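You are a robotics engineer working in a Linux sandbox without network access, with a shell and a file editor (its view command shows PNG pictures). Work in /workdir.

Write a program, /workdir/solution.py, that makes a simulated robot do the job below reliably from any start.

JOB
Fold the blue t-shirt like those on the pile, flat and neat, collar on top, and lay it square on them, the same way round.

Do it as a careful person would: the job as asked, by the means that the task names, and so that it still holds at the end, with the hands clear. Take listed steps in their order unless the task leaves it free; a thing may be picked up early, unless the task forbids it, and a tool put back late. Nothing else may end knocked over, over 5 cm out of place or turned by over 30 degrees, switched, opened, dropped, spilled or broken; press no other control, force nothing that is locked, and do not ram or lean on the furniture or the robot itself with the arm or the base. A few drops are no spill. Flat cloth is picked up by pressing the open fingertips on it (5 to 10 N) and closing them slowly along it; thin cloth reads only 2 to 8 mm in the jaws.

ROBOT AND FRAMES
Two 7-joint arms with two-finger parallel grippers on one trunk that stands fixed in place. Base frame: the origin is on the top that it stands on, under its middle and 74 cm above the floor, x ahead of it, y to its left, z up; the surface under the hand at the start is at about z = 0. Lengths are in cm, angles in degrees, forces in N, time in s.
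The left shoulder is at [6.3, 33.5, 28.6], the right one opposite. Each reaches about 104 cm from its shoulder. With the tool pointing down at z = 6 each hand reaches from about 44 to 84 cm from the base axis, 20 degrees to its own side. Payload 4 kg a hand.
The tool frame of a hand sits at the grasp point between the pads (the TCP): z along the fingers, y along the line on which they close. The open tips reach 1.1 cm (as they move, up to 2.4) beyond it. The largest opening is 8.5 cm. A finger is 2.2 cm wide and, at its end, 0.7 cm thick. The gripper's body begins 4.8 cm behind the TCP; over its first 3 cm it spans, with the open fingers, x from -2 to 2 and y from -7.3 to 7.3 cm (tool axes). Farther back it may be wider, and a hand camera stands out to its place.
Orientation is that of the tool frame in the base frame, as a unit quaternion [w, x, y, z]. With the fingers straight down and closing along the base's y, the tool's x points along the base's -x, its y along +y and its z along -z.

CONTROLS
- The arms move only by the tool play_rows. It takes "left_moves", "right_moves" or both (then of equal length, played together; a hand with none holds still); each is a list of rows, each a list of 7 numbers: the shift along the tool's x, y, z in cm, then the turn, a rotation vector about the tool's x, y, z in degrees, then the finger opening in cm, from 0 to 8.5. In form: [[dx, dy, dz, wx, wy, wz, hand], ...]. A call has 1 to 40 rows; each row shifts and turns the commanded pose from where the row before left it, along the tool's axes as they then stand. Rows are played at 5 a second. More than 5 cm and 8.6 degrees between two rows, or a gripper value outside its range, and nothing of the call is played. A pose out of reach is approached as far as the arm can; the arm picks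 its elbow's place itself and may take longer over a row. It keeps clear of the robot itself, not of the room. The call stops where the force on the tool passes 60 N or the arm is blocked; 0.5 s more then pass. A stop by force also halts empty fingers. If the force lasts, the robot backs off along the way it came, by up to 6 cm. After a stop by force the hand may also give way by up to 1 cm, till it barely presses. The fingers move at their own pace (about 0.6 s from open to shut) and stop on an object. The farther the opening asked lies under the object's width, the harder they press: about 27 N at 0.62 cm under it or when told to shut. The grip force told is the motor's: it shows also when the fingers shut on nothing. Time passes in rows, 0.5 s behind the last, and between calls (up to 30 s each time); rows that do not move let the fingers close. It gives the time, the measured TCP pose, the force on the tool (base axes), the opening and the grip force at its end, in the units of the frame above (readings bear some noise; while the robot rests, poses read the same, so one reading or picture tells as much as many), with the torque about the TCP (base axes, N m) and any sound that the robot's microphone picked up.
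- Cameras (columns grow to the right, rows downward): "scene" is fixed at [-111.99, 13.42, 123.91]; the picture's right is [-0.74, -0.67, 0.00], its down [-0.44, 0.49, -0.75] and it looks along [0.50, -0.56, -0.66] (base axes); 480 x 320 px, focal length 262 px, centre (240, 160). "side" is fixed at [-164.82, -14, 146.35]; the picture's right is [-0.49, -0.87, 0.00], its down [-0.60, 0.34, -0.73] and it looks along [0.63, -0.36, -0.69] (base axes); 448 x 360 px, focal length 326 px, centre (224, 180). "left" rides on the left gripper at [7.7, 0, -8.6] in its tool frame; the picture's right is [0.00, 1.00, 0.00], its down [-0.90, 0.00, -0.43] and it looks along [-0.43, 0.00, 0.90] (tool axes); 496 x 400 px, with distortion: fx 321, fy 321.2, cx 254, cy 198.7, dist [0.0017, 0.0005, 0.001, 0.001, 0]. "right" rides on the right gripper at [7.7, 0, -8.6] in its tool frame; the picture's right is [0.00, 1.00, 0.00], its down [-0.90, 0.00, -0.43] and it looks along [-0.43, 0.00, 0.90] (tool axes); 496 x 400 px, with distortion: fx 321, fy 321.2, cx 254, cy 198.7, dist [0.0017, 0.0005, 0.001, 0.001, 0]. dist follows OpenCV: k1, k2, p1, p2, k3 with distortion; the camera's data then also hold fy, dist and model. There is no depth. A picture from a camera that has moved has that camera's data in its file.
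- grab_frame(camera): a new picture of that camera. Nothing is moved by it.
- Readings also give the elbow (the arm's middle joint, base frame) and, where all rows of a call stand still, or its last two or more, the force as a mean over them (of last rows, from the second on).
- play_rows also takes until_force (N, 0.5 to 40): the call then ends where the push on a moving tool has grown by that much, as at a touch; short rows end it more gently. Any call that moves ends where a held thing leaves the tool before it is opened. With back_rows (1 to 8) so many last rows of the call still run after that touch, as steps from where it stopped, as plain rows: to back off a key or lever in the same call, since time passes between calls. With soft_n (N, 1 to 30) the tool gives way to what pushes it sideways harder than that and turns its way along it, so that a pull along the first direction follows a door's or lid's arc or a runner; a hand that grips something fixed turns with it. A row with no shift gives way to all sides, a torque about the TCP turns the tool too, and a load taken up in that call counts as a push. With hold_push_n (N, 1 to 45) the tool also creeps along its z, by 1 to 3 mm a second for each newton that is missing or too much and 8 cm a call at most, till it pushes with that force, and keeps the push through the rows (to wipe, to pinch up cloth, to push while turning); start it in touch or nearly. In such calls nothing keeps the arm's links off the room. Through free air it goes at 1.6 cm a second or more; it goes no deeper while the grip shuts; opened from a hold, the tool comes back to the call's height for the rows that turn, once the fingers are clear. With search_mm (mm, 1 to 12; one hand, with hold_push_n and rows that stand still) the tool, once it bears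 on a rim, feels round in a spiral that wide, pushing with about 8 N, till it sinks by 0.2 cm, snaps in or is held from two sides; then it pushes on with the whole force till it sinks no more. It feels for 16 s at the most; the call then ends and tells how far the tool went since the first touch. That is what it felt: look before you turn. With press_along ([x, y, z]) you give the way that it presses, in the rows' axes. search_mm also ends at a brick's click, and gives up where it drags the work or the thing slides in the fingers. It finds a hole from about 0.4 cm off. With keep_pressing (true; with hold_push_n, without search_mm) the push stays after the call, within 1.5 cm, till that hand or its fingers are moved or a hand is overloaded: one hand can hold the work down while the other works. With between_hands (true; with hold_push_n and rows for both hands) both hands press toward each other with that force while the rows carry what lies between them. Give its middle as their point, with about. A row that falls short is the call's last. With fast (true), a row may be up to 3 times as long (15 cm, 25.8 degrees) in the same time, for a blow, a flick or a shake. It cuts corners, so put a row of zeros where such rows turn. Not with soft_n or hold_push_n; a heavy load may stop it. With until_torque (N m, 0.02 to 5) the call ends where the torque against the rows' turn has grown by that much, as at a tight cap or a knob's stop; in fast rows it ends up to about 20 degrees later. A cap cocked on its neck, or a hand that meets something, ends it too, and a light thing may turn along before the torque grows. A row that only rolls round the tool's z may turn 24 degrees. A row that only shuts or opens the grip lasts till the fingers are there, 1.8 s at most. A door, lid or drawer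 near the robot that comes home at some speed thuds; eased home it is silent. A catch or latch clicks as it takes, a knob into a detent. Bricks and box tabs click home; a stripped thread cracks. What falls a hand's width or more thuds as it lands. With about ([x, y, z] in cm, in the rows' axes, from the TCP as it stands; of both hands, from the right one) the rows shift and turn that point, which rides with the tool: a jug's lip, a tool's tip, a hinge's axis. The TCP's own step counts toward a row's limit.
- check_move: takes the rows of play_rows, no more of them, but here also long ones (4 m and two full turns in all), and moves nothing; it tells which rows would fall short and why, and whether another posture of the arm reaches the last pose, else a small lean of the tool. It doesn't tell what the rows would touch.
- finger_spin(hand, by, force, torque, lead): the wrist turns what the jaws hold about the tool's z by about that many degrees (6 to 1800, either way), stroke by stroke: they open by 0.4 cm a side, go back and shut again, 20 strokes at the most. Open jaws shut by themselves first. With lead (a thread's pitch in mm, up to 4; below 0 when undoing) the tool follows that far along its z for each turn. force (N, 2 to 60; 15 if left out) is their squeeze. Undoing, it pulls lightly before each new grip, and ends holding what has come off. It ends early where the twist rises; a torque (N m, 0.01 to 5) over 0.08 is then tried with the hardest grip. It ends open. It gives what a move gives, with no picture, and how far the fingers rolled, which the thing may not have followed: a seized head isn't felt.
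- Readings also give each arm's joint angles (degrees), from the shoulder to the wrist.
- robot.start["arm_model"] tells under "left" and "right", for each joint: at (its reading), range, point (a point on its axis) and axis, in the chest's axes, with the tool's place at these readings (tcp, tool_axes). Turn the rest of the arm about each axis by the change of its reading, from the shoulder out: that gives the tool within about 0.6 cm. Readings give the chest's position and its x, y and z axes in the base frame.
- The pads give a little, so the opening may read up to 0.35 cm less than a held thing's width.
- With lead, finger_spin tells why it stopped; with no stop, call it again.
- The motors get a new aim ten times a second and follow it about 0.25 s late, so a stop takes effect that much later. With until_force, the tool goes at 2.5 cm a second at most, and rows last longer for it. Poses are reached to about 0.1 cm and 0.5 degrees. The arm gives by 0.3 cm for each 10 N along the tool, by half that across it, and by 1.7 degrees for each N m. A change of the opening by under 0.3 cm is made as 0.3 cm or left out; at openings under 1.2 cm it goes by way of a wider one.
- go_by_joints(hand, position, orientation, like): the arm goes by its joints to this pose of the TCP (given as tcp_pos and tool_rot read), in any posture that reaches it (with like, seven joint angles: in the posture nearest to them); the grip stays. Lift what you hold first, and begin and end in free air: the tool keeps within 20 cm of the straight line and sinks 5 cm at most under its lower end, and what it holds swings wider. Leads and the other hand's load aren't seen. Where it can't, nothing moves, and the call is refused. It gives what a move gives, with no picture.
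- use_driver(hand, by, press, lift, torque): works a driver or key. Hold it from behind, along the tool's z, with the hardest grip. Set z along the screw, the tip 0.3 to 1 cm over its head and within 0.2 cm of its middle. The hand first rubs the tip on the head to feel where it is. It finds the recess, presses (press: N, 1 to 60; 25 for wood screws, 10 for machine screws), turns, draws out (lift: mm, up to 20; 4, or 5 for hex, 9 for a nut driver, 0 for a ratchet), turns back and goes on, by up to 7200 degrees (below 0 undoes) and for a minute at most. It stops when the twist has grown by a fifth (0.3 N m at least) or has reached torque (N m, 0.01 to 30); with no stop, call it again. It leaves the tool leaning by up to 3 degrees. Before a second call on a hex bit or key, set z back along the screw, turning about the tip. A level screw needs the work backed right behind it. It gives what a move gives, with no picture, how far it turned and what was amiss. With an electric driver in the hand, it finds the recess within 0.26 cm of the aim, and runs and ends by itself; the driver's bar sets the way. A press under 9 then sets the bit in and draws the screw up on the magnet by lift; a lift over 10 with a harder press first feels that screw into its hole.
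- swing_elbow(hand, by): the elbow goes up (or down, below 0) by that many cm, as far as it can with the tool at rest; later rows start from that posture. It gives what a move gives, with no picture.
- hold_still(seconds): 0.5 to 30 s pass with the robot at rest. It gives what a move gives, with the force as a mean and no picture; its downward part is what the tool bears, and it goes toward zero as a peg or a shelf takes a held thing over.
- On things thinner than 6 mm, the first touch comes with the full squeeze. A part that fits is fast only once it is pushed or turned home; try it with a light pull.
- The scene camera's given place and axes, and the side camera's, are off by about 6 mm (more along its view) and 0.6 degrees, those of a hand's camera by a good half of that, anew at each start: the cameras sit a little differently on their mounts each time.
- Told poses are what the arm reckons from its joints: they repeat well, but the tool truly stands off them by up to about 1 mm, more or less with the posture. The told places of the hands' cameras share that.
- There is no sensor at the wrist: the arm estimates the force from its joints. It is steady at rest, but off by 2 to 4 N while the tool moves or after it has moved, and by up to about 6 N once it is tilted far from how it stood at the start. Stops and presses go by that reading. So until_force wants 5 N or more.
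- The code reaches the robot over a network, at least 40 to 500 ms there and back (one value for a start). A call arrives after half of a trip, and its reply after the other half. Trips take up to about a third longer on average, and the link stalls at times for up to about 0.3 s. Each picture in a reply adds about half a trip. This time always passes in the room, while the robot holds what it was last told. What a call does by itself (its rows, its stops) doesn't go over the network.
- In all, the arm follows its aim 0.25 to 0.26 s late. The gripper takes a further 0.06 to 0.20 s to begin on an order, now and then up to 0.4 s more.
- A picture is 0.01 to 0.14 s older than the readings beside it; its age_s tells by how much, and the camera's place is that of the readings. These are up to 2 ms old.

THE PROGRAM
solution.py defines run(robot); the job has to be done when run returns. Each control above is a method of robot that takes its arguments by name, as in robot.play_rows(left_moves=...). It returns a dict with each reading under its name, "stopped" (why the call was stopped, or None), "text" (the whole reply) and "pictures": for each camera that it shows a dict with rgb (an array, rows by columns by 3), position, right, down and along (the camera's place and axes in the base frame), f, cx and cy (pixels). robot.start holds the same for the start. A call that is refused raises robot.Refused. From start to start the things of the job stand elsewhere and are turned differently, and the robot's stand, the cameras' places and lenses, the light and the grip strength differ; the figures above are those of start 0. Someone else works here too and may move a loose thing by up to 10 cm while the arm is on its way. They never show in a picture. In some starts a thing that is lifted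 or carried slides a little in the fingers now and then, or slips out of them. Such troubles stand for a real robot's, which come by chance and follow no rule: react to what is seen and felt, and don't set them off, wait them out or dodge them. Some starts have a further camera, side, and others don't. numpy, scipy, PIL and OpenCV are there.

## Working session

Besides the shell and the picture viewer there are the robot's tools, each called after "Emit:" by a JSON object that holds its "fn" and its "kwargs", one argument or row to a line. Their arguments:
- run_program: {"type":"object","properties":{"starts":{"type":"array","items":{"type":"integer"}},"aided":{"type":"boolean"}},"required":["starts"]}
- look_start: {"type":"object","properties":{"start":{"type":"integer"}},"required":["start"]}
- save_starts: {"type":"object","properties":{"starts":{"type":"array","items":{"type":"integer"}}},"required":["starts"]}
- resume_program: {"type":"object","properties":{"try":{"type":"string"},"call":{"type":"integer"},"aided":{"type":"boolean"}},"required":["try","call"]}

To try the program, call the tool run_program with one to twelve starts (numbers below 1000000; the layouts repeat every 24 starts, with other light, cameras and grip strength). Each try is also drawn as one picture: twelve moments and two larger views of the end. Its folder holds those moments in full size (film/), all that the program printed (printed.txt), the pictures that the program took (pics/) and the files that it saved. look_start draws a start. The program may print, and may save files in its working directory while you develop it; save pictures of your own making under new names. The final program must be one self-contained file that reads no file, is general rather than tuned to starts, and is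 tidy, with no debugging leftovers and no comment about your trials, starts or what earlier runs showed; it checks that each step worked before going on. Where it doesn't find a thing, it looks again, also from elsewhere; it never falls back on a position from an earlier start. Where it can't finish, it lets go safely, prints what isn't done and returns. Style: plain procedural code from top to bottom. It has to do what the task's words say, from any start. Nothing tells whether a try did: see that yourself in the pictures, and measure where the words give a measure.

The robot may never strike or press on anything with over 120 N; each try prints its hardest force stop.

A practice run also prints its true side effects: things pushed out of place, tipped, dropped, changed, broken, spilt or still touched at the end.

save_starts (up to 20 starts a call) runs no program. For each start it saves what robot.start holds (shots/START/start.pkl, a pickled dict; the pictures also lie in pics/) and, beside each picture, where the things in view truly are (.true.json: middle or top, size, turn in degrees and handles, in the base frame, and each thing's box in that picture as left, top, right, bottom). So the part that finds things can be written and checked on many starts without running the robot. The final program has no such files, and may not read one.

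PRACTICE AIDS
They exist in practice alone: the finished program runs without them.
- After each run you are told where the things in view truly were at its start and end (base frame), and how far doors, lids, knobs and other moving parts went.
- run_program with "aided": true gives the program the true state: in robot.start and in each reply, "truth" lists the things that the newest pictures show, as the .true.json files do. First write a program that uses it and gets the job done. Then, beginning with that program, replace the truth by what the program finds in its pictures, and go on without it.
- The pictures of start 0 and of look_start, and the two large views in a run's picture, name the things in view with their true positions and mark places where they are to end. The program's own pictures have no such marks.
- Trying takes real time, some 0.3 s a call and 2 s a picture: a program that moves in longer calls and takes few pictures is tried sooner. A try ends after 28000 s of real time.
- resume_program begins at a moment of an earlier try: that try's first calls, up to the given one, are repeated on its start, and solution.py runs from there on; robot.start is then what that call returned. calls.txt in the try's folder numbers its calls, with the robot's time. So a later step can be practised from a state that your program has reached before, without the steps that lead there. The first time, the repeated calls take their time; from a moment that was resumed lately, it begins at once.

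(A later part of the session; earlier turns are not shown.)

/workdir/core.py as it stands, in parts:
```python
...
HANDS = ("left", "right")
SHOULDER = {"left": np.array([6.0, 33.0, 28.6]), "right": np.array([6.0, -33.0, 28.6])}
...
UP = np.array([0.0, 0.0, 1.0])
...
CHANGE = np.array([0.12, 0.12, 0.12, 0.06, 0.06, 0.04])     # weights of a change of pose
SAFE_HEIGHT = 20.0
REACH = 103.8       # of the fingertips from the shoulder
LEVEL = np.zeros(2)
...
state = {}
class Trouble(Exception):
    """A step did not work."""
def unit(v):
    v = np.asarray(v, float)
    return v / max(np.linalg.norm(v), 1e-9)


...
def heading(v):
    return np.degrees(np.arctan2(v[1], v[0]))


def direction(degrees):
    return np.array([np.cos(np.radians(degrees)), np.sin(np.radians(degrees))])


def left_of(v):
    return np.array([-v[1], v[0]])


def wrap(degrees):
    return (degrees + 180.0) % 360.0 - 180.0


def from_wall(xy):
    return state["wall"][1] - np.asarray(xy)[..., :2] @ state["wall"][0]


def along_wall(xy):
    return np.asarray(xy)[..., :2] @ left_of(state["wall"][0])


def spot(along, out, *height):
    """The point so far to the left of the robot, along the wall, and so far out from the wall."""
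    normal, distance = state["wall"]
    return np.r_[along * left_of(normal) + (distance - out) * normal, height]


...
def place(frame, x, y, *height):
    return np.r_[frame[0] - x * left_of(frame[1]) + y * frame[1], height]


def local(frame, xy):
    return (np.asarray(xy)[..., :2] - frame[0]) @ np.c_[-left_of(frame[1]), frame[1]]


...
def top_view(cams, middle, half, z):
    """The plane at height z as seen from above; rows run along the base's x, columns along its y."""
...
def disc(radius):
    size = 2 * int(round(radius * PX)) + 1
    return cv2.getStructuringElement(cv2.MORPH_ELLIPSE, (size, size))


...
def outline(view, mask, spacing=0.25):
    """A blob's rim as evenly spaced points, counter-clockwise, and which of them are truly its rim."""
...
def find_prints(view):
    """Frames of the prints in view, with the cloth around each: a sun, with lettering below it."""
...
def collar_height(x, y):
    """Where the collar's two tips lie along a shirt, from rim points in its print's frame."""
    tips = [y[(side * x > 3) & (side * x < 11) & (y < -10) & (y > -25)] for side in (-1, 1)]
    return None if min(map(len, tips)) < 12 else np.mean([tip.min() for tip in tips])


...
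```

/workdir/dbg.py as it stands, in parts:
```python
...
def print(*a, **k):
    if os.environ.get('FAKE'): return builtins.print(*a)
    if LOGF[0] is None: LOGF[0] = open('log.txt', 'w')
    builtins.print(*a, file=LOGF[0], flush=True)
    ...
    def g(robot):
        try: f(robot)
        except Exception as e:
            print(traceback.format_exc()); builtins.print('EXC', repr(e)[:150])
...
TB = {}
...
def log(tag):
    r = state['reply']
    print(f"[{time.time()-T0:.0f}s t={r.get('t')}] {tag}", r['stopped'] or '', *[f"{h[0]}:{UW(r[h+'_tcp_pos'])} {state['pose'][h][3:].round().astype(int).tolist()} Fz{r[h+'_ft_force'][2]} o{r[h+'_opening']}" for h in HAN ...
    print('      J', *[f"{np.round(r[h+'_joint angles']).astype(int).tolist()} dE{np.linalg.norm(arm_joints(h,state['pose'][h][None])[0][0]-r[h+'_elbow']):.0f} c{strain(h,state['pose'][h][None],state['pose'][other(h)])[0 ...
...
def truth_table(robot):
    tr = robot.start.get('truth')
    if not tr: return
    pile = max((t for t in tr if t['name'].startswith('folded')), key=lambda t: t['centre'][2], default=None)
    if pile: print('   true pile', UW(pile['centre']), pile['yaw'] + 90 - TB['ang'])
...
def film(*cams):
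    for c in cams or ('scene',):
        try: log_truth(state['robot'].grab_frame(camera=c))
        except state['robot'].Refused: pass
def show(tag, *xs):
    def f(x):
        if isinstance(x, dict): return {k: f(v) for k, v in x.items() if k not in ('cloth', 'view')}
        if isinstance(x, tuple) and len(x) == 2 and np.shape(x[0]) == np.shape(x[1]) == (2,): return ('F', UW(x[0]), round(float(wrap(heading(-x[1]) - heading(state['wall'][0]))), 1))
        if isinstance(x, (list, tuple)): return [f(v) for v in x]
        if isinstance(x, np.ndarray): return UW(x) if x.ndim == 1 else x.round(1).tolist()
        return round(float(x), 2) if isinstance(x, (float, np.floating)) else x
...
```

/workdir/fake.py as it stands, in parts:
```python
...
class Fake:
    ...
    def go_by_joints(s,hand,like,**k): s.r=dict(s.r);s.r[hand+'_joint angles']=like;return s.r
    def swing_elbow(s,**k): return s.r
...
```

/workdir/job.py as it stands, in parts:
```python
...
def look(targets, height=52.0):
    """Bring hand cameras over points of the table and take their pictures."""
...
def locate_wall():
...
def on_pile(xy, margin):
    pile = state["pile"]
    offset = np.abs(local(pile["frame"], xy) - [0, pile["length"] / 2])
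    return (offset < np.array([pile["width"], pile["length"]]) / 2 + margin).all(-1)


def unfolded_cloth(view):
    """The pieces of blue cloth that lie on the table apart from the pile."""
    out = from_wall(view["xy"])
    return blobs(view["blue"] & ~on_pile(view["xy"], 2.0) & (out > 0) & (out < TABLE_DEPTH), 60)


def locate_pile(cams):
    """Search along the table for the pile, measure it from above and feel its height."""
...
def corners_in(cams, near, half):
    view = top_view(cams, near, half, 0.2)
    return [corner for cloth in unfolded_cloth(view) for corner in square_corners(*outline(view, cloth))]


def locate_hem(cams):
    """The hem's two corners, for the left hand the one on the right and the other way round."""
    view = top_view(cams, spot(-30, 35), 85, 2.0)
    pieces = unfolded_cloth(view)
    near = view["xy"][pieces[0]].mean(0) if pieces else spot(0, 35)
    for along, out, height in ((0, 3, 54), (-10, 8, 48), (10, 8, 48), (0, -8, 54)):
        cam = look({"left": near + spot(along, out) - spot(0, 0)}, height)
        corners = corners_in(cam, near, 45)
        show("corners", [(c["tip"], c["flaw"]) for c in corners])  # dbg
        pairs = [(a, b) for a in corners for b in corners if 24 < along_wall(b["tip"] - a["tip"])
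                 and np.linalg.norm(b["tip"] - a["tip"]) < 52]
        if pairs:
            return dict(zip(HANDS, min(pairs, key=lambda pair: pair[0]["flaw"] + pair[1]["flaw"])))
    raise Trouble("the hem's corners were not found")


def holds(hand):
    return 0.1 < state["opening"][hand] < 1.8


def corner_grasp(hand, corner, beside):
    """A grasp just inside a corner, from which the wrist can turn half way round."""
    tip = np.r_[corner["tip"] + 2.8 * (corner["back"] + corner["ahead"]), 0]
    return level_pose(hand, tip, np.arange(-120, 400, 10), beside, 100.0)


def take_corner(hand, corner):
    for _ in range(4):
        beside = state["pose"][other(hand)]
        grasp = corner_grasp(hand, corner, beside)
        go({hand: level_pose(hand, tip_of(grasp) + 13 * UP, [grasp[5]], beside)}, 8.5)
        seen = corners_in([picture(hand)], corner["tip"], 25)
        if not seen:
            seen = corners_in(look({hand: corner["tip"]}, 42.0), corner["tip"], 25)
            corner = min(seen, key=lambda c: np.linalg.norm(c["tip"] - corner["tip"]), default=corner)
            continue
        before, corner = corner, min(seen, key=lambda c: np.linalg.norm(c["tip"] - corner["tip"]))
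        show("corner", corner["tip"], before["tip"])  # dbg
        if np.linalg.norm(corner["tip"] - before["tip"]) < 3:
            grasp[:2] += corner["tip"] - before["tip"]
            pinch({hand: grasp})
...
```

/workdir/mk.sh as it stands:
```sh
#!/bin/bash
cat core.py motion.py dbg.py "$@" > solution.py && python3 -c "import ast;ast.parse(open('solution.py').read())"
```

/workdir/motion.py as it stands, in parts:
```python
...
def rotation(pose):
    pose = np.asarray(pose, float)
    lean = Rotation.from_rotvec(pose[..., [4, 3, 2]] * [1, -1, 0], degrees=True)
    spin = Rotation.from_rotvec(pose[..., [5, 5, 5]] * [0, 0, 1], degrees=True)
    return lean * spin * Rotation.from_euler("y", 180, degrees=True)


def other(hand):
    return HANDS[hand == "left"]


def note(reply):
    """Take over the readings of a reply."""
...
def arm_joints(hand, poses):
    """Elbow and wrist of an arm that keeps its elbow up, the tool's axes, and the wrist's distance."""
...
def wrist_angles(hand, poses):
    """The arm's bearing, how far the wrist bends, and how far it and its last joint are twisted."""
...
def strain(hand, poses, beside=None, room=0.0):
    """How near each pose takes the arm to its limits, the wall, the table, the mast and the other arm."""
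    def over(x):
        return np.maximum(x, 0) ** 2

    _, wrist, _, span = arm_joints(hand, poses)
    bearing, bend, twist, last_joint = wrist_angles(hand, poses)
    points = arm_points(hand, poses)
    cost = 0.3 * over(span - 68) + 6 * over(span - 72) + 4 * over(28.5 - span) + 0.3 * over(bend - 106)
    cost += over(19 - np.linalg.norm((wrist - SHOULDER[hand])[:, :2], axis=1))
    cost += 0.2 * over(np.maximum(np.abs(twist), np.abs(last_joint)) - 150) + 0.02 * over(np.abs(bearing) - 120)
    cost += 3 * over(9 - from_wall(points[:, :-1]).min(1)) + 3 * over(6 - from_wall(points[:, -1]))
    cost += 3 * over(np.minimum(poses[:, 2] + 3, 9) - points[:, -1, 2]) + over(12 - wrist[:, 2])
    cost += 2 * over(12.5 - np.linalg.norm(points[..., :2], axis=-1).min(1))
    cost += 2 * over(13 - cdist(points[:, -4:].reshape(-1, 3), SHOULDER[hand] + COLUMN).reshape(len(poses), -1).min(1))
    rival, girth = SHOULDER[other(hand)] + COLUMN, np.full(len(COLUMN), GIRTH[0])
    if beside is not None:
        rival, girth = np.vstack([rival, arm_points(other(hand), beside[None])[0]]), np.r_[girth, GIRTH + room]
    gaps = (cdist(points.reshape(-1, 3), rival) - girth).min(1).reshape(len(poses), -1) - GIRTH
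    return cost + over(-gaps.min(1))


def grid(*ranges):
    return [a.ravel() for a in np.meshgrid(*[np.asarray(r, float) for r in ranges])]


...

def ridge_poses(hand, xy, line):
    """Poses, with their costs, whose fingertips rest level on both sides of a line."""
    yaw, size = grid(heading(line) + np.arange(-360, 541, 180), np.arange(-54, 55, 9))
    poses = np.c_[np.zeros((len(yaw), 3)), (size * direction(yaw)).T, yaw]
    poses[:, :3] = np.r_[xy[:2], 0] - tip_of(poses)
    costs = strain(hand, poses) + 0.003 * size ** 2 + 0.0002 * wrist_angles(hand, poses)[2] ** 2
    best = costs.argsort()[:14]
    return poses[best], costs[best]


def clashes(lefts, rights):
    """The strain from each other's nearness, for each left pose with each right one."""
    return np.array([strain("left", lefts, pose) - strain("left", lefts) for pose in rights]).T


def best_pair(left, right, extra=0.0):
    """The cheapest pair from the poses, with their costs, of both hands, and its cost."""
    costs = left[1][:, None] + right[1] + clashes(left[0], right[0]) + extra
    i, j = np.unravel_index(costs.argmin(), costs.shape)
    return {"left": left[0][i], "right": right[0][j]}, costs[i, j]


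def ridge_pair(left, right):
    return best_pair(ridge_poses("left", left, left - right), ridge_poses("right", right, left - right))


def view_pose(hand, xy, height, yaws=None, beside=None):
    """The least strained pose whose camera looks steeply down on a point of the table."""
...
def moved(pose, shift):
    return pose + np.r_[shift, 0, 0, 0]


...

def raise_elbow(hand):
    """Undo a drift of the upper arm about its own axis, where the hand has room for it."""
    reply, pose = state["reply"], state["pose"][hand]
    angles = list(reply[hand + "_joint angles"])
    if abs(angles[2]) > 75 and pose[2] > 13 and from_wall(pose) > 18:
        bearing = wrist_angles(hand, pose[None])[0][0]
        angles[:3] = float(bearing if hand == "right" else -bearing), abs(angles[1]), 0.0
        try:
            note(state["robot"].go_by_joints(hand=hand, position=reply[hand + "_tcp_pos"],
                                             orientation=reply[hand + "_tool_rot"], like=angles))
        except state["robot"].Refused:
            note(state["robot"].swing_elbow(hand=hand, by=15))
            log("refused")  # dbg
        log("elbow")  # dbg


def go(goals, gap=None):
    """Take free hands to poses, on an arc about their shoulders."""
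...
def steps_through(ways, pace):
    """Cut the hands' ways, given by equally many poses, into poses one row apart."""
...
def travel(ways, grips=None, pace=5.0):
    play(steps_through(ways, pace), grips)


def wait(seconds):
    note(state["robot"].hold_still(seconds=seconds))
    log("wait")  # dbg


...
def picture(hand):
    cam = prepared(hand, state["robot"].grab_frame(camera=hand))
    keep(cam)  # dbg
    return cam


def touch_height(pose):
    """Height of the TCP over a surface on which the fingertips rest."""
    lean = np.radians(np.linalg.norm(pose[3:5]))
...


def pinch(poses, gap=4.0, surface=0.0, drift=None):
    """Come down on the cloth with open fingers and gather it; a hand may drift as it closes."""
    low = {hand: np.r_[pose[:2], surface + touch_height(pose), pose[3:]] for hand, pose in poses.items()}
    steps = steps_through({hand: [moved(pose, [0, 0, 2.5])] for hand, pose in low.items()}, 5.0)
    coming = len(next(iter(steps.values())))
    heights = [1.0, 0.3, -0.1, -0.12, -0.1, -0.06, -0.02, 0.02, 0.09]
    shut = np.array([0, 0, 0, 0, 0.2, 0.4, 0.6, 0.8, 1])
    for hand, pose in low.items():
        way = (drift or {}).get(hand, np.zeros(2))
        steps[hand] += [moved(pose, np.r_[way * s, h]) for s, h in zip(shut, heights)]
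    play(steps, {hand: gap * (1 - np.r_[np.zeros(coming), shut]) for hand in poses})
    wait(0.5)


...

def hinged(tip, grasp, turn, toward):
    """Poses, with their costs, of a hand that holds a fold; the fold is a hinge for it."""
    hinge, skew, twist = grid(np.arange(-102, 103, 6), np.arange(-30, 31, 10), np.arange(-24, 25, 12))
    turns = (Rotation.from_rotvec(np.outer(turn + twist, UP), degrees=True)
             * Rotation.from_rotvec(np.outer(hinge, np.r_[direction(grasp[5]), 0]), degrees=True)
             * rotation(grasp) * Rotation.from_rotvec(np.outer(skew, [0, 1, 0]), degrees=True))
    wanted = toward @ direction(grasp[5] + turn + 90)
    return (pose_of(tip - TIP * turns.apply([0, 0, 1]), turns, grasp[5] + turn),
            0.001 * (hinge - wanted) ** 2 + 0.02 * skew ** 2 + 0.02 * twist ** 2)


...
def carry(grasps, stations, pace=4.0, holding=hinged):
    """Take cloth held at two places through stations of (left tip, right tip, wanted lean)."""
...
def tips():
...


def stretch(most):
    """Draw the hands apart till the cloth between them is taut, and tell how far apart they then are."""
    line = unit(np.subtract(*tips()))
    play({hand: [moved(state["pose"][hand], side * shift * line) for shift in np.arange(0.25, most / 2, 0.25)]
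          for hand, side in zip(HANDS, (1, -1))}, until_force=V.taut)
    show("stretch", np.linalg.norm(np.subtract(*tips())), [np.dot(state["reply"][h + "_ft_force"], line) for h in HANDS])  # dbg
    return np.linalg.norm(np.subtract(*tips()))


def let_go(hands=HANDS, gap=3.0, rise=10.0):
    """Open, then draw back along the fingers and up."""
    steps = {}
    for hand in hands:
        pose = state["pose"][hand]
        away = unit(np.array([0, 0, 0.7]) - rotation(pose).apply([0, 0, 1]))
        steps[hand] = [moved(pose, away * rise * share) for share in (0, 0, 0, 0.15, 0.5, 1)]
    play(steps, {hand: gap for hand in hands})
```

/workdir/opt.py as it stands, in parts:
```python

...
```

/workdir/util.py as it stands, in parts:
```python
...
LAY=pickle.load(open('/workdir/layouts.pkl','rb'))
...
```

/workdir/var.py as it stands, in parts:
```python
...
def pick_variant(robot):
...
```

View /workdir/v/a.png

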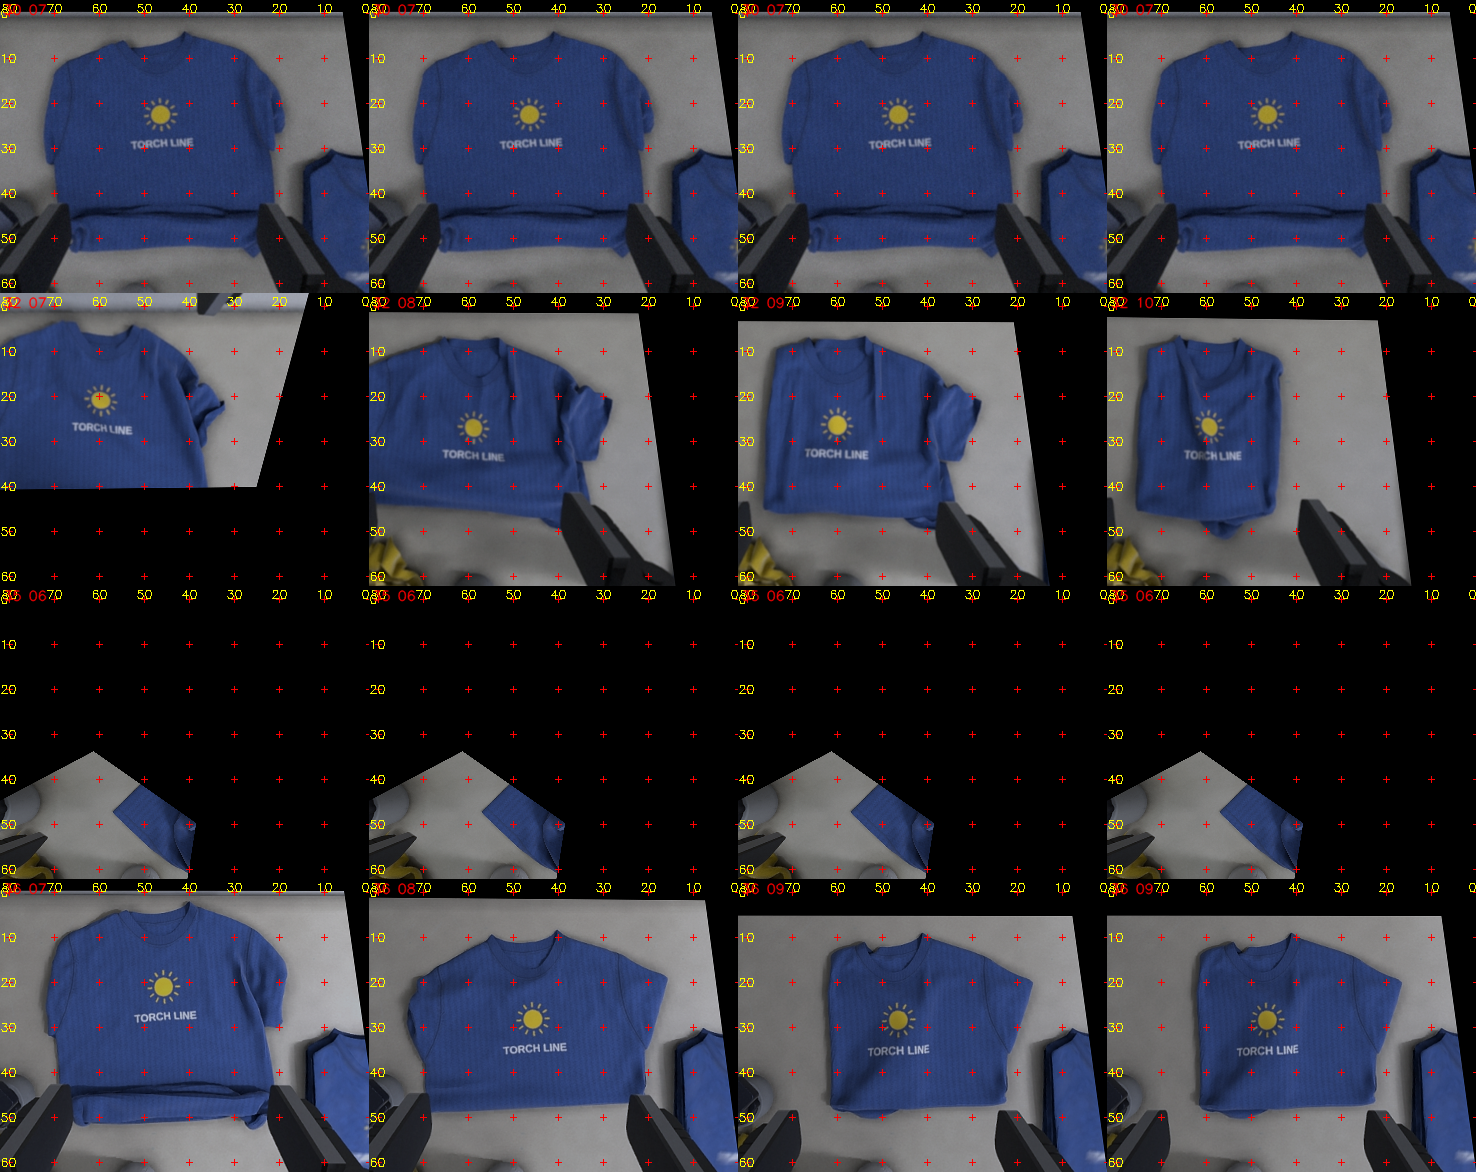

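```bash
cd /workdir && cp job.py job_022.py && cp motion.py motion_022.py
python3 - <<'E'
import re
s=open('motion.py').read()
a=s.index('def raise_elbow');b=s.index('def go(')
s=s[:a]+'''def mind_elbow(hand):
    """The elbow drifts as the hand turns: raise it again when it strays far, or toward the wall."""
    elbow = np.array(state["reply"][hand + "_elbow"])
    highest = arm_joints(hand, state["pose"][hand][None])[0][0]
    astray = np.linalg.norm(elbow - highest)
    if astray > 17 or (astray > 5 and from_wall(elbow) < min(19.0, from_wall(highest))):
        note(state["robot"].swing_elbow(hand=hand, by=float(highest[2] - elbow[2] + 3)))
        log("elbow")  # dbg


def unwind(hand):
    """Undo a drift of the upper arm about its own axis, where the hand has room for it."""
    reply, pose = state["reply"], state["pose"][hand]
    angles = list(reply[hand + "_joint angles"])
    if abs(angles[2]) > 75 and pose[2] > 13 and from_wall(pose) > 18:
        bearing = wrist_angles(hand, pose[None])[0][0]
        angles[:3] = float(bearing if hand == "right" else -bearing), abs(angles[1]), 0.0
        try:
            note(state["robot"].go_by_joints(hand=hand, position=reply[hand + "_tcp_pos"],
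                                             orientation=reply[hand + "_tool_rot"], like=angles))
        except state["robot"].Refused:
            note(state["robot"].swing_elbow(hand=hand, by=15))
            log("refused")  # dbg
        log("unwind")  # dbg


'''+s[b:]
s=s.replace("        raise_elbow(hand)\n","        unwind(hand)\n")
s=s.replace('''    play(steps_through(ways, pace), grips)
''','''    """Move along the ways, in parts so short that an elbow cannot drift into the wall within one."""
    steps = steps_through(ways, pace)
    drift = 0.0
    for hand, poses in steps.items():
        change = np.diff([state["pose"][hand], *poses], axis=0)
        room = from_wall(arm_joints(hand, np.array(poses))[0]) if state.get("wall") else 60.0
        drift = np.maximum(drift, np.linalg.norm(change * DRIFT, axis=1) / np.clip(room - 6, 8, 40))
    part = (np.cumsum(drift) / np.sum(drift) * np.ceil(np.sum(drift)) - 1e-6).astype(int)
    for number in np.unique(part):
        play({hand: np.array(poses)[part == number] for hand, poses in steps.items()}, grips)
        for hand in steps if state.get("wall") else ():
            mind_elbow(hand)
''')
s=s.replace('''cost += 3 * over(9 - from_wall(points[:, :-1]).min(1)) + 3 * over(6 - from_wall(points[:, -1]))''',
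'''cost += 3 * over(9 - from_wall(points[:, :-1]).min(1)) + 3 * over(6 - from_wall(points[:, -1]))
    cost += 0.15 * over(16 - from_wall(elbow))''').replace("    _, wrist, _, span = arm_joints(hand, poses)","    elbow, wrist, _, span = arm_joints(hand, poses)")
s=s.replace('''        way = (drift or {}).get(hand, np.zeros(2))
        steps[hand] += [moved(pose, np.r_[way * s, h]) for s, h in zip(shut, heights)]
''','''        way, ridge = (drift or {}).get(hand, np.zeros(2)), direction(pose[5])
        steps[hand] += [moved(pose, np.r_[way * s + ridge * r, h]) for s, r, h in zip(shut, rubs, heights)]
''').replace('''    shut = np.array([0, 0, 0, 0, 0.2, 0.4, 0.6, 0.8, 1])
''','''    rubs = [0, 0, 0, 0, 0, 0, 0.15, -0.1, 0.1]      # a row that stood still would wait for the fingers
    shut = np.array([0, 0, 0, 0, 0.2, 0.4, 0.6, 0.8, 1])
''')
a=s.index('def stretch');b=s.index('def let_go')
s=s[:a]+s[b:]
s=s[:s.index('def let_go')]+'''def let_go(hands=HANDS, gap=3.0, rise=10.0, sweep=LEVEL):
    """Open, sweep over what was held to lay it flat, then draw back along the fingers and up."""
    steps = {}
    for hand in hands:
        pose = state["pose"][hand]
        away = unit(np.array([0, 0, 0.7]) - rotation(pose).apply([0, 0, 1]))
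        steps[hand] = [moved(pose, [0, 0, z]) for z in (0.15, 0.3, 0.45)]
        if np.any(sweep):
            steps[hand] += [moved(pose, np.r_[sweep * share, 0.3]) for share in (0.25, 0.5, 0.75, 1)]
        steps[hand] += [moved(steps[hand][-1], away * rise * share) for share in (0.15, 0.5, 1)]
    play(steps, {hand: gap for hand in hands})
'''
open('motion.py','w').write(s)
c=open('core.py').read()
c=c.replace("SAFE_HEIGHT =","DRIFT = np.array([0.08, 0.08, 0.04, 0.14, 0.14, 0.14])      # of the elbow, for a change of pose\nSAFE_HEIGHT =")
open('core.py','w').write(c)

j=open('job_022.py').read()
j=j[:j.index('def locate_hem')]+'''def locate_hem(cams):
    """The hem's two corners, each with the direction of the hem there."""
    view = top_view(cams, spot(-30, 35), 85, 2.0)
    pieces = unfolded_cloth(view)
    near = view["xy"][pieces[0]].mean(0) if pieces else spot(0, 35)
    for along, out, height in ((0, 3, 54), (-10, 8, 48), (10, 8, 48), (0, -8, 54)):
        cam = look({"left": near + spot(along, out) - spot(0, 0)}, height)
        corners = corners_in(cam, near, 45)
        show("corners", [(c["tip"], c["flaw"]) for c in corners])  # dbg
        pairs = [(a, b) for a in corners for b in corners if 24 < along_wall(a["tip"] - b["tip"])
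                 and np.linalg.norm(b["tip"] - a["tip"]) < 52]
        if pairs:
            hem = dict(zip(HANDS, min(pairs, key=lambda pair: pair[0]["flaw"] + pair[1]["flaw"])))
            for hand, corner in hem.items():
                across = hem[other(hand)]["tip"] - corner["tip"]
                corner["hem"] = max(corner["back"], corner["ahead"], key=lambda edge: edge @ across)
            return hem
    raise Trouble("the hem's corners were not found")


def holds(hand):
    return 0.1 < state["opening"][hand] < 1.8


def inside(corner):
    return corner["tip"] + 2.8 * (corner["back"] + corner["ahead"])


def take_hem(hem):
    """Look at both corners again from close by, and pinch them."""
    for _ in range(4):
        grasps = best_pair(*[ridge_poses(hand, inside(hem[hand]), hem[hand]["hem"], 25) for hand in HANDS])[0]
        show("grasps", [g[3:].round().tolist() for g in grasps.values()])  # dbg
        hover = {hand: view_pose(hand, inside(hem[hand]), 27.0, [grasps[hand][5]]) for hand in HANDS}
        go(hover, 8.5)
        shifts = {}
        for hand in HANDS:
            seen = corners_in([picture(hand)], hem[hand]["tip"], 25)
            shifts[hand] = min((c["tip"] - hem[hand]["tip"] for c in seen), key=np.linalg.norm, default=np.full(2, 99))
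        show("shifts", [s.round(1).tolist() for s in shifts.values()])  # dbg
        if max(map(np.linalg.norm, shifts.values())) < 3:
            grasps = {hand: moved(grasps[hand], np.r_[shifts[hand], 0]) for hand in HANDS}
            pinch(grasps)
            if all(map(holds, HANDS)):
                return grasps
            let_go()
        go({"right": view_pose("right", state["pile"]["sun"], 54.0)})
        hem = locate_hem([])
    raise Trouble("the hem was not picked up")


def easiest(hand, choice, beside=None, room=0.0):
    """The least strained of some poses with their costs, and its whole cost."""
    costs = strain(hand, choice[0], beside, room) + choice[1]
    return choice[0][costs.argmin()], costs.min()


def lay_face_down(grasps):
    """Hang the shirt out by its hem, lay its upper half on its face and the lower half on that."""
    centre = along_wall(state["pile"]["sun"]) + V.centre

    def level(out, height, lean=0):
        return (spot(centre + V.span, out, height), spot(centre - V.span, out, height), lean * state["wall"][0])

    left, right = tips()
    middle = from_wall((left + right) / 2)
    carry(grasps, [(left + 5 * UP, right + 5 * UP, LEVEL), level(middle - 10, 30), level(20, 60), level(9, 72)], 5.0, loose)
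    wait(0.6)
    film()  # dbg
    carry(grasps, [level(6, 65), level(7, 60), level(V.turn - 10, 37), level(V.turn, 29), level(V.turn - 4, 28),
                   level(V.end + 4, 5, -30), level(V.end, 1.5, -45)], 4.0, loose)
    let_go(sweep=V.sweep * state["wall"][0])
    return spot(centre, 7), -state["wall"][0]


def overview(near, z):
    """Look down on a place with the right hand, the left one being out of the way."""
    aside = np.r_[spot(max(along_wall(near), along_wall(state["pile"]["sun"]) + 20) + 30, 24, 38), 0, 0, 0]
    aside[5] = heading(aside[:2] - SHOULDER["left"][:2]) + 180
    yaws = heading(state["wall"][0]) + np.array([-180, 0, 180, 360])
    go({"left": aside, "right": view_pose("right", near, 56.0, yaws, aside)}, 8.5)
    return top_view([picture("right")], near, 45, z)


def neck_middle(rim):
    """The x about which the line of shoulders and collar is most nearly symmetric."""
    marks = np.arange(-22, 22.1, 0.5)
    line = np.array([rim[np.abs(rim[:, 0] - x) < 0.4, 1].min(initial=40.0) for x in marks])
    shifts, arm = np.arange(-6, 6.1, 0.25), np.arange(2, 13, 0.5)
    flaws = [np.interp(x + arm, marks, line) - np.interp(x - arm, marks, line) for x in shifts]
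    return shifts[np.argmin([np.abs(flaw - np.median(flaw / arm) * arm * 0.5).mean() for flaw in flaws])]


def side_edge(rim, side, top, bottom):
    x = side * rim[(side * rim[:, 0] > 7) & (rim[:, 1] > top) & (rim[:, 1] < bottom), 0]
    return np.median(x) if len(x) > 4 else None


def end_edge(rim):
    return np.median(rim[(np.abs(rim[:, 0]) < 10) & (rim[:, 1] > 25), 1])


def back_frame(frame):
    """The frame at the collar of the shirt that lies on its face, its rim in that frame, and the view."""
    view = overview(place(frame, 0, 20), 0.6)
    cloth = min(unfolded_cloth(view), key=lambda piece: np.linalg.norm(view["xy"][piece].mean(0) - place(frame, 0, 20)))
    rim, real = outline(view, cloth)
    rim = rim[real & ~on_pile(rim, 2.5)]
    for _ in range(2):
        flat = local(frame, rim)
        length = end_edge(flat)
        left, right = (side_edge(flat, side, length - 7, length - 2) for side in (1, -1))
        neck = place(frame, neck_middle(flat), collar_height(flat[:, 0], flat[:, 1] - 18) + 18)
        frame = neck, unit(place(frame, (left - right) / 2, length) - neck)
    show("shirt", frame, length, left, right)  # dbg
    return frame, local(frame, rim), local(frame, view["xy"][cv2.erode(cloth.astype(np.uint8), disc(2.6)) > 0])


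def take_fold(left, right, gap=4.0, drift=LEVEL, surface=0.0):
    """Pinch a ridge along the line through two points of the cloth."""
    grasps = ridge_pair(left, right)[0]
    go({hand: moved(grasps[hand], [0, 0, 9 + surface]) for hand in HANDS}, gap)
    pinch(grasps, gap, surface, {hand: drift for hand in HANDS})
    return grasps


def fold_side_over(frame, rim, inner):
    """Turn the right side, with its sleeve, over onto the back."""
    line, length = -V.half, end_edge(rim)
    inward = -left_of(frame[1])
    sleeve = inner[np.argmin(inner[:, 0] + 0.35 * np.abs(inner[:, 1] - 12) + 9 * (inner[:, 1] > 20))]
    ends = sleeve, np.array([2.6 - side_edge(rim, -1, length - 7, length - 2), length - 3.2])
    show("flap", [e.round(1).tolist() for e in ends])  # dbg
    grasps = ridge_pair(*[place(frame, *end) for end in ends], frame[1])[0]
    go({hand: moved(grasps[hand], [0, 0, 9]) for hand in HANDS}, 4.0)
    pinch(grasps, 4.0, 0.0, {hand: 2 * inward for hand in HANDS})

    def turned(angle, lean):
        radii = [line - x - 2 - 0.4 * angle / 180 for x, _ in ends]
        return (*[place(frame, line - r * np.cos(np.radians(angle)), y, 0.3 + angle / 140 + 0.8 * r * np.sin(np.radians(angle)))
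                  for r, (_, y) in zip(radii, ends)], lean * inward)

    carry(grasps, [turned(angle, lean) for angle, lean in ((25, 0), (60, -10), (90, -20), (120, -35), (150, -50), (180, -55))], 2.5)
    let_go(sweep=V.sweep * inward)


def take_side(frame, rim):
    length = end_edge(rim)
    rows = 9.5, length - 3.5
    edges = [side_edge(rim, -1, y - 2, y + 2) for y in rows]
    far = side_edge(rim, 1, length - 7, length - 2)
    show("side", edges, far, length)  # dbg
    gap = V.gap
    grasps = take_fold(*[place(frame, V.inset - x, y) for x, y in zip(edges, rows)], gap, -gap / 2 * left_of(frame[1]))
    return grasps, rows, [V.inset + gap / 2 - x for x in edges]


def turn_over(frame, rim):
    """Lift the folded side, draw the shirt along and turn it onto its other side's flap."""
    grasps, rows, held = take_side(frame, rim)
    inward = -left_of(frame[1])
    shift = along_wall(state["pile"]["sun"]) + V.park - V.half - along_wall(place(frame, V.half, 20))
    hinge = V.half + shift

    def at(share, across, height, lean=0):
        radii = [V.half - x for x in held]
        return (*[place(frame, hinge + share * r + across, y, height * r + 1) for r, y in zip(radii, rows)], lean * inward)

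    first = [place(frame, x + 1, y, 4) for x, y in zip(held, rows)]
    carry(grasps, [(*first, LEVEL), at(0, held[0] - hinge + 8, 0.7), at(0, -V.lead, 0.86), at(0, -3, 0.95, -10), at(0.2, 0, 0.85, -20),
                   at(0.85, -0.5, 0.17, -50), at(1, -0.5, 0.02, -55)], 3.5)
    let_go(sweep=V.sweep * inward)
    return place(frame, hinge + V.half, 0), frame[1]


def roll_onto_pile(frame, rim):
    pile, top = state["pile"], state["top"]
    length = end_edge(rim)
    grasps, rows, held = take_side(frame, rim)
    radii = [V.half - x for x in held]
    inward = -left_of(pile["frame"][1])
    down = (pile["length"] - length) / 2
    offset = next(x for x in np.arange(0, 30, 0.25)
                  if np.linalg.norm(place(pile["frame"], x - V.half + 2, rows[0] + down, top + 25) - SHOULDER["left"]) < REACH - 2)
    hinge = offset - V.half
    show("offset", offset)  # dbg

    def here(x, height):
        return *[place(frame, x, y, height) for y in rows], LEVEL

    def there(share, across, height, more, lean=0):
        return (*[place(pile["frame"], hinge + share * r + across, y + down, top + height * r + more)
                  for r, y in zip(radii, rows)], lean * inward)

    carry(grasps, [here(held[0] + 1.5, 4), here(V.half - 6, 20), here(V.half + 4, 40), here(V.half, 50), there(0, 22, 1, 23)], 5.0)
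    film("scene", "side")  # dbg
    carry(grasps, [there(0, 19, 1, 19), there(0, 9.5, 1, 9.5), there(0, 2, 1, 1), there(0, 2, 1, -1.5, -10), there(0.25, 0, 0.75, 1, -20),
                   there(0.85, -0.5, 0.17, 1, -50), there(1, -0.5, 0.02, 1, -55)], 3.0)
    let_go(sweep=V.sweep * inward)
    return offset


def front_frame(near, z):
    view = overview(near, z)
    prints = sorted(find_prints(view), key=lambda found: np.linalg.norm(found[0][0] - near))
    if not prints or np.linalg.norm(prints[0][0][0] - near) > 20:
        raise Trouble("the shirt's print was not found")
    frame, (rim, real) = prints[0][0], outline(view, prints[0][1])
    rim = rim[real & ~on_pile(rim, 1.5)]
    frame = place(frame, 0, -18.0), frame[1]
    show("shirt", frame)  # dbg
    return frame, local(frame, rim)


def lay_on_pile(frame, rim):
    pile, top = state["pile"], state["top"]
    length = end_edge(rim)
    left, right = (side_edge(rim, side, 10, length - 4) or 14.0 for side in (1, -1))
    show("package", length, left, right, [side_edge(rim, s, a, b) for a, b in ((8, 14), (length - 9, length - 3)) for s in (1, -1)])  # dbg
    frame = (place(frame, (left - right) / 2, 0), frame[1])
    way = 1 if V.finish == "b" else -1
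    row, half = (length - 3.6 if way > 0 else 7.5), V.hold
    hang = (row if way > 0 else length - row) - 3
    down = (pile["length"] - length) / 2
    turn = wrap(heading(pile["frame"][1]) - heading(frame[1]))
    goal = row + down - 3 * way

    def here(y, height):
        return place(frame, half, y, height), place(frame, -half, y, height), LEVEL

    def there(y, height, lean=0):
        return (place(pile["frame"], half + 0.2, y, height), place(pile["frame"], -half - 0.2, y, height),
                -way * lean * pile["frame"][1])

    far = there(goal, top + 1.5) if way > 0 else there(goal + hang, top + hang)
    choices, endings = [], []
    for hand, start, stop in zip(HANDS, here(row, 0), far):
        poses, costs = ridge_poses(hand, start, left_of(frame[1]))
        ends = [easiest(hand, hinged(stop, grasp, turn, LEVEL)) for grasp in poses]
        choices.append((poses, costs + (1 if way > 0 else 0.1) * np.array([cost for _, cost in ends])))
        endings.append(np.array([pose for pose, _ in ends]))
    grasps, cost = best_pair(*choices, clashes(*endings))
    show("final grasps", cost, [g[3:].round().tolist() for g in grasps.values()])  # dbg
    go({hand: moved(grasps[hand], [0, 0, 9]) for hand in HANDS}, 6.0)
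    pinch(grasps, 6.0, 0.0, {hand: -3 * way * frame[1] for hand in HANDS})
    start = goal - way * (hang + V.drag)
    carry(grasps, [here(row - 4.5 * way, 4), here(row - 15 * way, 17), here(max(row - hang * way, 12), hang + 3),
                   here(max(row - hang * way, 12), hang + 9), there(start, top + hang + 4)], 4.0, hinged if way > 0 else supple)
    film("scene", "side")  # dbg
    carry(grasps, [there(start, top + hang), there(start + 5 * way, top + hang - 5), there(goal - 4 * way - V.drag * way, top + 6, 10),
                   there(goal - way, top + 3, 15), there(goal, top + 1.3, 15)], 3.0, hinged if way > 0 else supple)
    let_go(gap=4.0)


def stroke(places, shift):
    """Press the open fingertips on the shirt, at a place for each hand, and slide it over the pile."""
    pile, top = state["pile"], state["top"]
    choices = {hand: ridge_poses(hand, xy + shift / 2, left_of(pile["frame"][1])) for hand, xy in places.items()}
    poses = best_pair(*choices.values())[0] if len(places) == 2 else {hand: c[0][0] for hand, c in choices.items()}
    low = {hand: np.r_[pose[:2] - shift / 2, top + touch_height(pose) - 1.25 * np.cos(np.radians(np.linalg.norm(pose[3:5]))), pose[3:]]
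           for hand, pose in poses.items()}
    go({hand: moved(pose, [0, 0, 9]) for hand, pose in low.items()}, 8.5)
    travel({hand: [moved(pose, [0, 0, 2]), moved(pose, [0, 0, V.press])] for hand, pose in low.items()}, None, 3.0)
    travel({hand: [moved(pose, np.r_[shift, V.press])] for hand, pose in low.items()}, None, 1.2)
    travel({hand: [moved(pose, np.r_[shift, 9])] for hand, pose in low.items()})


def slide_home(offset):
    frame = state["pile"]["frame"]
    right = left_of(frame[1])
    if V.slide == 1:
        stroke({"right": place(frame, offset - 9, 18)}, offset * right)
    elif V.slide == 2:
        for done, share, y in ((0, 0.35, 27), (0, 0.7, 11), (0.35, 0.65, 27), (0.7, 0.3, 11)):
            stroke({"right": place(frame, offset * (1 - done) - 9, y)}, offset * share * right)
    else:
        stroke({"left": place(frame, offset + 7, 12), "right": place(frame, offset - 8, 25)}, offset * right)


@guarded  # dbg
def run(robot):
    pick_variant(robot)  # dbg
    state.update(robot=robot, pose={}, opening={}, white={}, grip={hand: 8.5 for hand in HANDS})
    note(robot.start)
    cams = locate_pile(locate_wall())
    truth_table(robot)  # dbg
    frame = lay_face_down(take_hem(locate_hem(cams)))
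    frame, rim, inner = back_frame(frame)
    fold_side_over(frame, rim, inner)
    view = overview(place(frame, 0, 20), 0.8)
    rim, real = outline(view, min(unfolded_cloth(view), key=lambda piece: np.linalg.norm(view["xy"][piece].mean(0) - place(frame, 0, 20))))
    rim = local(frame, rim[real])
    show("shirt", frame)  # dbg
    middle = place(state["pile"]["frame"], 0, 18)
    if V.finish == "roll":
        offset = roll_onto_pile(frame, rim)
        overview(middle, 5)
        show("end", offset)  # dbg
        slide_home(offset)
    else:
        frame = turn_over(frame, rim)
        lay_on_pile(*front_frame(place(frame, 0, 18), 1.0))
    overview(middle, 5)
    show("end", 0)  # dbg
    film("scene", "side")  # dbg
'''
open('job.py','w').write(j)
s=open('motion.py').read()
s=s.replace('''def ridge_poses(hand, xy, line):
    """Poses, with their costs, whose fingertips rest level on both sides of a line."""
    yaw, size = grid(heading(line) + np.arange(-360, 541, 180), np.arange(-54, 55, 9))
''','''def ridge_poses(hand, xy, line, slack=0):
    """Poses, with their costs, whose fingertips rest level on both sides of a line."""
    yaw, size, off = grid(heading(line) + np.arange(-360, 541, 180), np.arange(-54, 55, 9), np.unique([-slack, 0, slack]))
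    yaw += off
''').replace("0.003 * size ** 2 + 0.0002 * wrist","0.003 * (size ** 2 + off ** 2) + 0.0002 * wrist")
s=s.replace('''def ridge_pair(left, right):
    return best_pair(ridge_poses("left", left, left - right), ridge_poses("right", right, left - right))''','''def ridge_pair(left, right, line=None):
    line = left - right if line is None else line
    return best_pair(ridge_poses("left", left, line), ridge_poses("right", right, line))''')
s=s.replace('''def hinged(tip, grasp, turn, toward):
    """Poses, with their costs, of a hand that holds a fold; the fold is a hinge for it."""
    hinge, skew, twist = grid(np.arange(-102, 103, 6), np.arange(-30, 31, 10), np.arange(-24, 25, 12))
''','''def supple(tip, grasp, turn, toward):
    return hinged(tip, grasp, turn, toward, 2.4)


def hinged(tip, grasp, turn, toward, give=1.0):
    """Poses, with their costs, of a hand that holds a fold; the fold is a hinge for it."""
    hinge, skew, twist = grid(np.arange(-84, 85, 6), give * np.arange(-30, 31, 10), give * np.arange(-24, 25, 12))
''').replace("0.001 * (hinge - wanted) ** 2 + 0.02 * skew ** 2 + 0.02 * twist ** 2)","0.0015 * (hinge - wanted) ** 2 + 0.02 * (skew ** 2 + twist ** 2) / give ** 2)")
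open('motion.py','w').write(s)
E
cat > dry.py <<'E'
# kinematic dry run with perception replaced by the truth: dry.py [-v] N...
import os,sys;os.environ['FAKE']='1'
import numpy as np,solution as S,fake,time
from util import *
V='-v' in sys.argv
if not V:
    S.log=lambda tag:None
    S.show=lambda tag,*a:print('*',tag,*(a if tag in('offset','final grasps','grasps') else ''),end=' ')
S.keep=lambda c:None
for n in [int(a) for a in sys.argv[1:] if a!='-v']:
    print('\n=====',n,'AB'[int(LAY[n%24]['a']>20)]);S.TB.clear();S.state.clear();f=fake.Fake(n);t0=time.time()
    tr=f.start['truth'];sh=[t for t in tr if t['name']=='blue t-shirt'][0];P=LAY[n%24]['pile'];c=np.array(P['centre'][:2]);d=-S.direction(P['yaw']+90)
    A,B=[np.array(q[:2]) for q in sh['own_corners'][:2]]
    S.find_prints=lambda v:[((c+1.5*d,d),np.ones(1))]
    S.pile_in=lambda *a:{'frame':(c-17.4*d,d),'sun':c+1.5*d,'width':27.2,'length':35.1}
    e=S.unit(B-A);m=-S.left_of(e)
    K=[{'tip':A,'back':e,'ahead':m,'flaw':.3},{'tip':B,'back':-e,'ahead':m,'flaw':.3}]
    S.corners_in=lambda *a:K
    S.unfolded_cloth=lambda v:[np.linalg.norm(v['xy']-sh['centre'][:2],axis=-1)<10]
    def shape(l,r):
        return np.array([(x,36) for x in np.arange(-r,l,.25)]+[(x,y) for x in(l,-r) for y in np.arange(5,36,.25)]+[(x,max(0,abs(x)-7)*.4) for x in np.arange(-r,l,.25)])
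    def bf(fr):
        S.overview(S.place(fr,0,20),.6);S.outline=lambda *a:(np.array([S.place(fr,*p) for p in shape(23.3,14)]),np.ones(len(shape(23.3,14)),bool))
        return fr,shape(23.3,23.3),np.array([[-25.,12]])
    def ff(near,z):
        S.overview(near,z);d=-S.state['wall'][0];return (near-18*d,d),shape(14,14)
    S.back_frame=bf;S.front_frame=ff
    pr=f.play_rows
    def play(**k):
        if 'until_force' in k:
            k.pop('until_force')
            for h in k: k[h]=k[h][:16]
        return pr(**k)
    f.play_rows=play
    S.run(f);print('sim t',round(f.t),'cpu',round(time.time()-t0))
E
D="centre=42,span=20,turn=45,end=16,sweep=4,half=14,gap=4,inset=2.5,park=33,lead=12,finish='roll',hold=11,drag=0,slide=1,press=0.4"
python3 var.py "$D" 5:"finish='b'" 3:"finish='b'" 4:"finish='a'" 8:"finish='a'" && python3 dry.py 0 1 5 3 4 8 2>&1 | cut -c1-330
```

```text
===== 0 B
variant {'centre': 42, 'span': 20, 'turn': 45, 'end': 16, 'sweep': 4, 'half': 14, 'gap': 4, 'inset': 2.5, 'park': 33, 'lead': 12, 'finish': 'roll', 'hold': 11, 'drag': 0, 'slide': 1, 'press': 0.4} /workdir
   R [51.3, 64.0, 28.6] pole [78.9, 44.9] L [98.0, 17.3, 28.6]
* pile    true pile [0.0, 48.3, 2.9] 1.0
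* corners * grasps [[-0.0, 0.0, 139.0], [-0.0, 0.0, 139.0]] * shifts * flap    plan left [0, 0, 0, 0, 0, 0, 0, 0, 686] worst [17.0, 19.0, 11.4] [  0.   0. 225.]
* shirt * side * offset 10.75    plan right [0, 0, 0, 0, 0, 0, 0, 0, 0, 16, 28, 12, 0, 0] worst [41.2, 49.0, 52.5] [  4.  -4. 225.]
* end * end sim t 87 cpu 5

===== 1 A
variant {'centre': 42, 'span': 20, 'turn': 45, 'end': 16, 'sweep': 4, 'half': 14, 'gap': 4, 'inset': 2.5, 'park': 33, 'lead': 12, 'finish': 'roll', 'hold': 11, 'drag': 0, 'slide': 1, 'press': 0.4} /workdir
   R [24.8, 58.9, 28.6] pole [57.8, 64.9] L [90.8, 58.9, 28.6]
* pile    true pile [-0.0, 45.1, 2.9] -3.0
* corners * grasps [[0.0, 0.0, 78.0], [-22.0, -29.0, 233.0]] * shifts * flap    plan left [0, 0, 0, 0, 0, 0, 0, 0, 133] worst [17.1, 20.9, 10.4] [ 54.  -0. 180.]
   plan right [0, 0, 0, 0, 0, 0, 0, 0, 70] worst [21.4, 38.7, 11.1] [-27.   0. 180.]
* shirt * side    plan left [0, 0, 0, 0, 0, 0, 86] worst [30.6, 16.5, 11.4] [  0.   0. 180.]
   plan right [0, 0, 0, 0, 0, 0, 21] worst [30.6, 38.8, 11.2] [-18.   0. 180.]
* offset 4.0    plan right [0, 0, 0, 0, 0, 0, 0, 0, 0, 0, 34, 150, 233, 110] worst [20.9, 54.9, 52.5] [ -8.  12. 178.]
   plan right [23, 0, 0, 0, 0, 0, 0, 0, 0, 0, 0, 0, 0] worst [9.7, 58.9, 48.7] [ -8.   0. 177.]
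* end * end sim t 88 cpu 5

===== 5 B
variant {'centre': 42, 'span': 20, 'turn': 45, 'end': 16, 'sweep': 4, 'half': 14, 'gap': 4, 'inset': 2.5, 'park': 33, 'lead': 12, 'finish': 'b', 'hold': 11, 'drag': 0, 'slide': 1, 'press': 0.4} /workdir
   R [55.2, 63.2, 28.6] pole [82.8, 44.1] L [101.9, 16.5, 28.6]
* pile    true pile [-0.0, 46.6, 2.9] -3.0
* corners * grasps [[-0.0, 0.0, 120.0], [-0.0, 0.0, 120.0]] * shifts * flap    plan left [0, 0, 0, 0, 0, 0, 0, 0, 1256] worst [17.1, 18.6, 11.3] [-6. -6. 45.]
* shirt * side    plan left [0, 0, 0, 0, 0, 0, 1, 9] worst [30.6, 16.5, 11.4] [  0.   0. 225.]
* package * final grasps 11.515888957828206 [[32.0, -32.0, 135.0], [-0.0, 0.0, 135.0]] * end sim t 91 cpu 6

===== 3 A
variant {'centre': 42, 'span': 20, 'turn': 45, 'end': 16, 'sweep': 4, 'half': 14, 'gap': 4, 'inset': 2.5, 'park': 33, 'lead': 12, 'finish': 'b', 'hold': 11, 'drag': 0, 'slide': 1, 'press': 0.4} /workdir
   R [25.9, 58.9, 28.6] pole [58.9, 64.9] L [91.9, 58.9, 28.6]
* pile    true pile [0.0, 48.2, 2.9] 1.0
* corners * grasps [[0.0, 0.0, 89.0], [-15.0, 33.0, 114.0]] * shifts * flap    plan left [0, 0, 0, 0, 0, 0, 0, 1, 187] worst [17.0, 20.9, 10.4] [ 54.  -0. 180.]
   plan right [0, 0, 0, 0, 0, 0, 0, 1, 70] worst [21.3, 38.7, 11.1] [-27.   0. 180.]
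* shirt * side    plan left [0, 0, 0, 0, 0, 0, 32] worst [30.5, 16.9, 11.3] [  9.  -0. 180.]
   plan right [0, 0, 0, 0, 0, 0, 18] worst [30.5, 39.1, 11.3] [ -9.   0. 180.]
* package * final grasps 14.501355902534367 [[-0.0, -27.0, 90.0], [0.0, 36.0, 90.0]] * end sim t 91 cpu 6

===== 4 B
variant {'centre': 42, 'span': 20, 'turn': 45, 'end': 16, 'sweep': 4, 'half': 14, 'gap': 4, 'inset': 2.5, 'park': 33, 'lead': 12, 'finish': 'a', 'hold': 11, 'drag': 0, 'slide': 1, 'press': 0.4} /workdir
   R [56.4, 64.5, 28.6] pole [83.8, 45.1] L [102.6, 17.4, 28.6]
* pile    true pile [0.0, 48.0, 2.9] 2.5
* corners * grasps [[-0.0, 0.0, 135.0], [-0.0, 0.0, 135.0]] * shifts * flap    plan left [0, 0, 0, 0, 0, 0, 0, 1, 1420] worst [16.9, 19.0, 11.4] [  0.   0. 226.]
* shirt * side    plan left [0, 0, 0, 0, 0, 1, 22] worst [30.4, 16.5, 11.4] [  0.   0. 226.]
* package * final grasps 4.688161095759476 [[13.0, -13.0, 136.0], [-0.0, 0.0, 136.0]]    plan left [0, 0, 0, 0, 0, 0, 0, 0, 0, 0, 0, 1, 13] worst [12.2, 65.1, 33.7] [  7. -84. 183.]
   plan left [9, 5, 3, 4, 2, 1, 1, 0, 0] worst [12.2, 65.1, 29.7] [  7. -84. 183.]
* end sim t 93 cpu 6

===== 8 A
variant {'centre': 42, 'span': 20, 'turn': 45, 'end': 16, 'sweep': 4, 'half': 14, 'gap': 4, 'inset': 2.5, 'park': 33, 'lead': 12, 'finish': 'a', 'hold': 11, 'drag': 0, 'slide': 1, 'press': 0.4} /workdir
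   R [26.0, 58.6, 28.6] pole [59.0, 64.6] L [92.0, 58.6, 28.6]
* pile    true pile [0.0, 48.5, 2.9] 1.0
* corners * grasps [[-0.0, 0.0, 94.0], [-13.0, -34.0, 249.0]] * shifts * flap    plan left [0, 0, 0, 0, 0, 0, 0, 1, 191] worst [17.0, 20.9, 10.4] [ 54.  -0. 180.]
   plan right [0, 0, 0, 0, 0, 0, 0, 1, 70] worst [21.3, 38.7, 11.1] [-27.   0. 180.]
* shirt * side    plan left [0, 0, 0, 0, 0, 0, 78] worst [30.5, 16.9, 11.3] [  9.  -0. 180.]
   plan right [0, 0, 0, 0, 0, 0, 65] worst [30.5, 38.8, 11.2] [-18.   0. 180.]
* package * final grasps 12.621843658519545 [[-0.0, -18.0, 270.0], [0.0, 0.0, 90.0]]    plan left [0, 0, 0, 0, 1, 0, 0, 0, 0, 4, 14, 27, 15] worst [17.3, 61.1, 35.3] [-35. -23. 213.]
   plan right [0, 0, 0, 0, 0, 0, 0, 0, 0, 2, 19, 24, 17] worst [-5.0, 61.6, 35.6] [-11. -24.  93.]
   plan left [31, 13, 7, 5, 0, 1, 0, 0, 2] worst [12.1, 65.1, 30.3] [-55. -36. 213.]
   plan right [29, 13, 1, 2, 0, 0, 0, 0, 0] worst [-10.5, 65.4, 31.2] [-28. -26.  98.]
* end sim t 99 cpu 6
```

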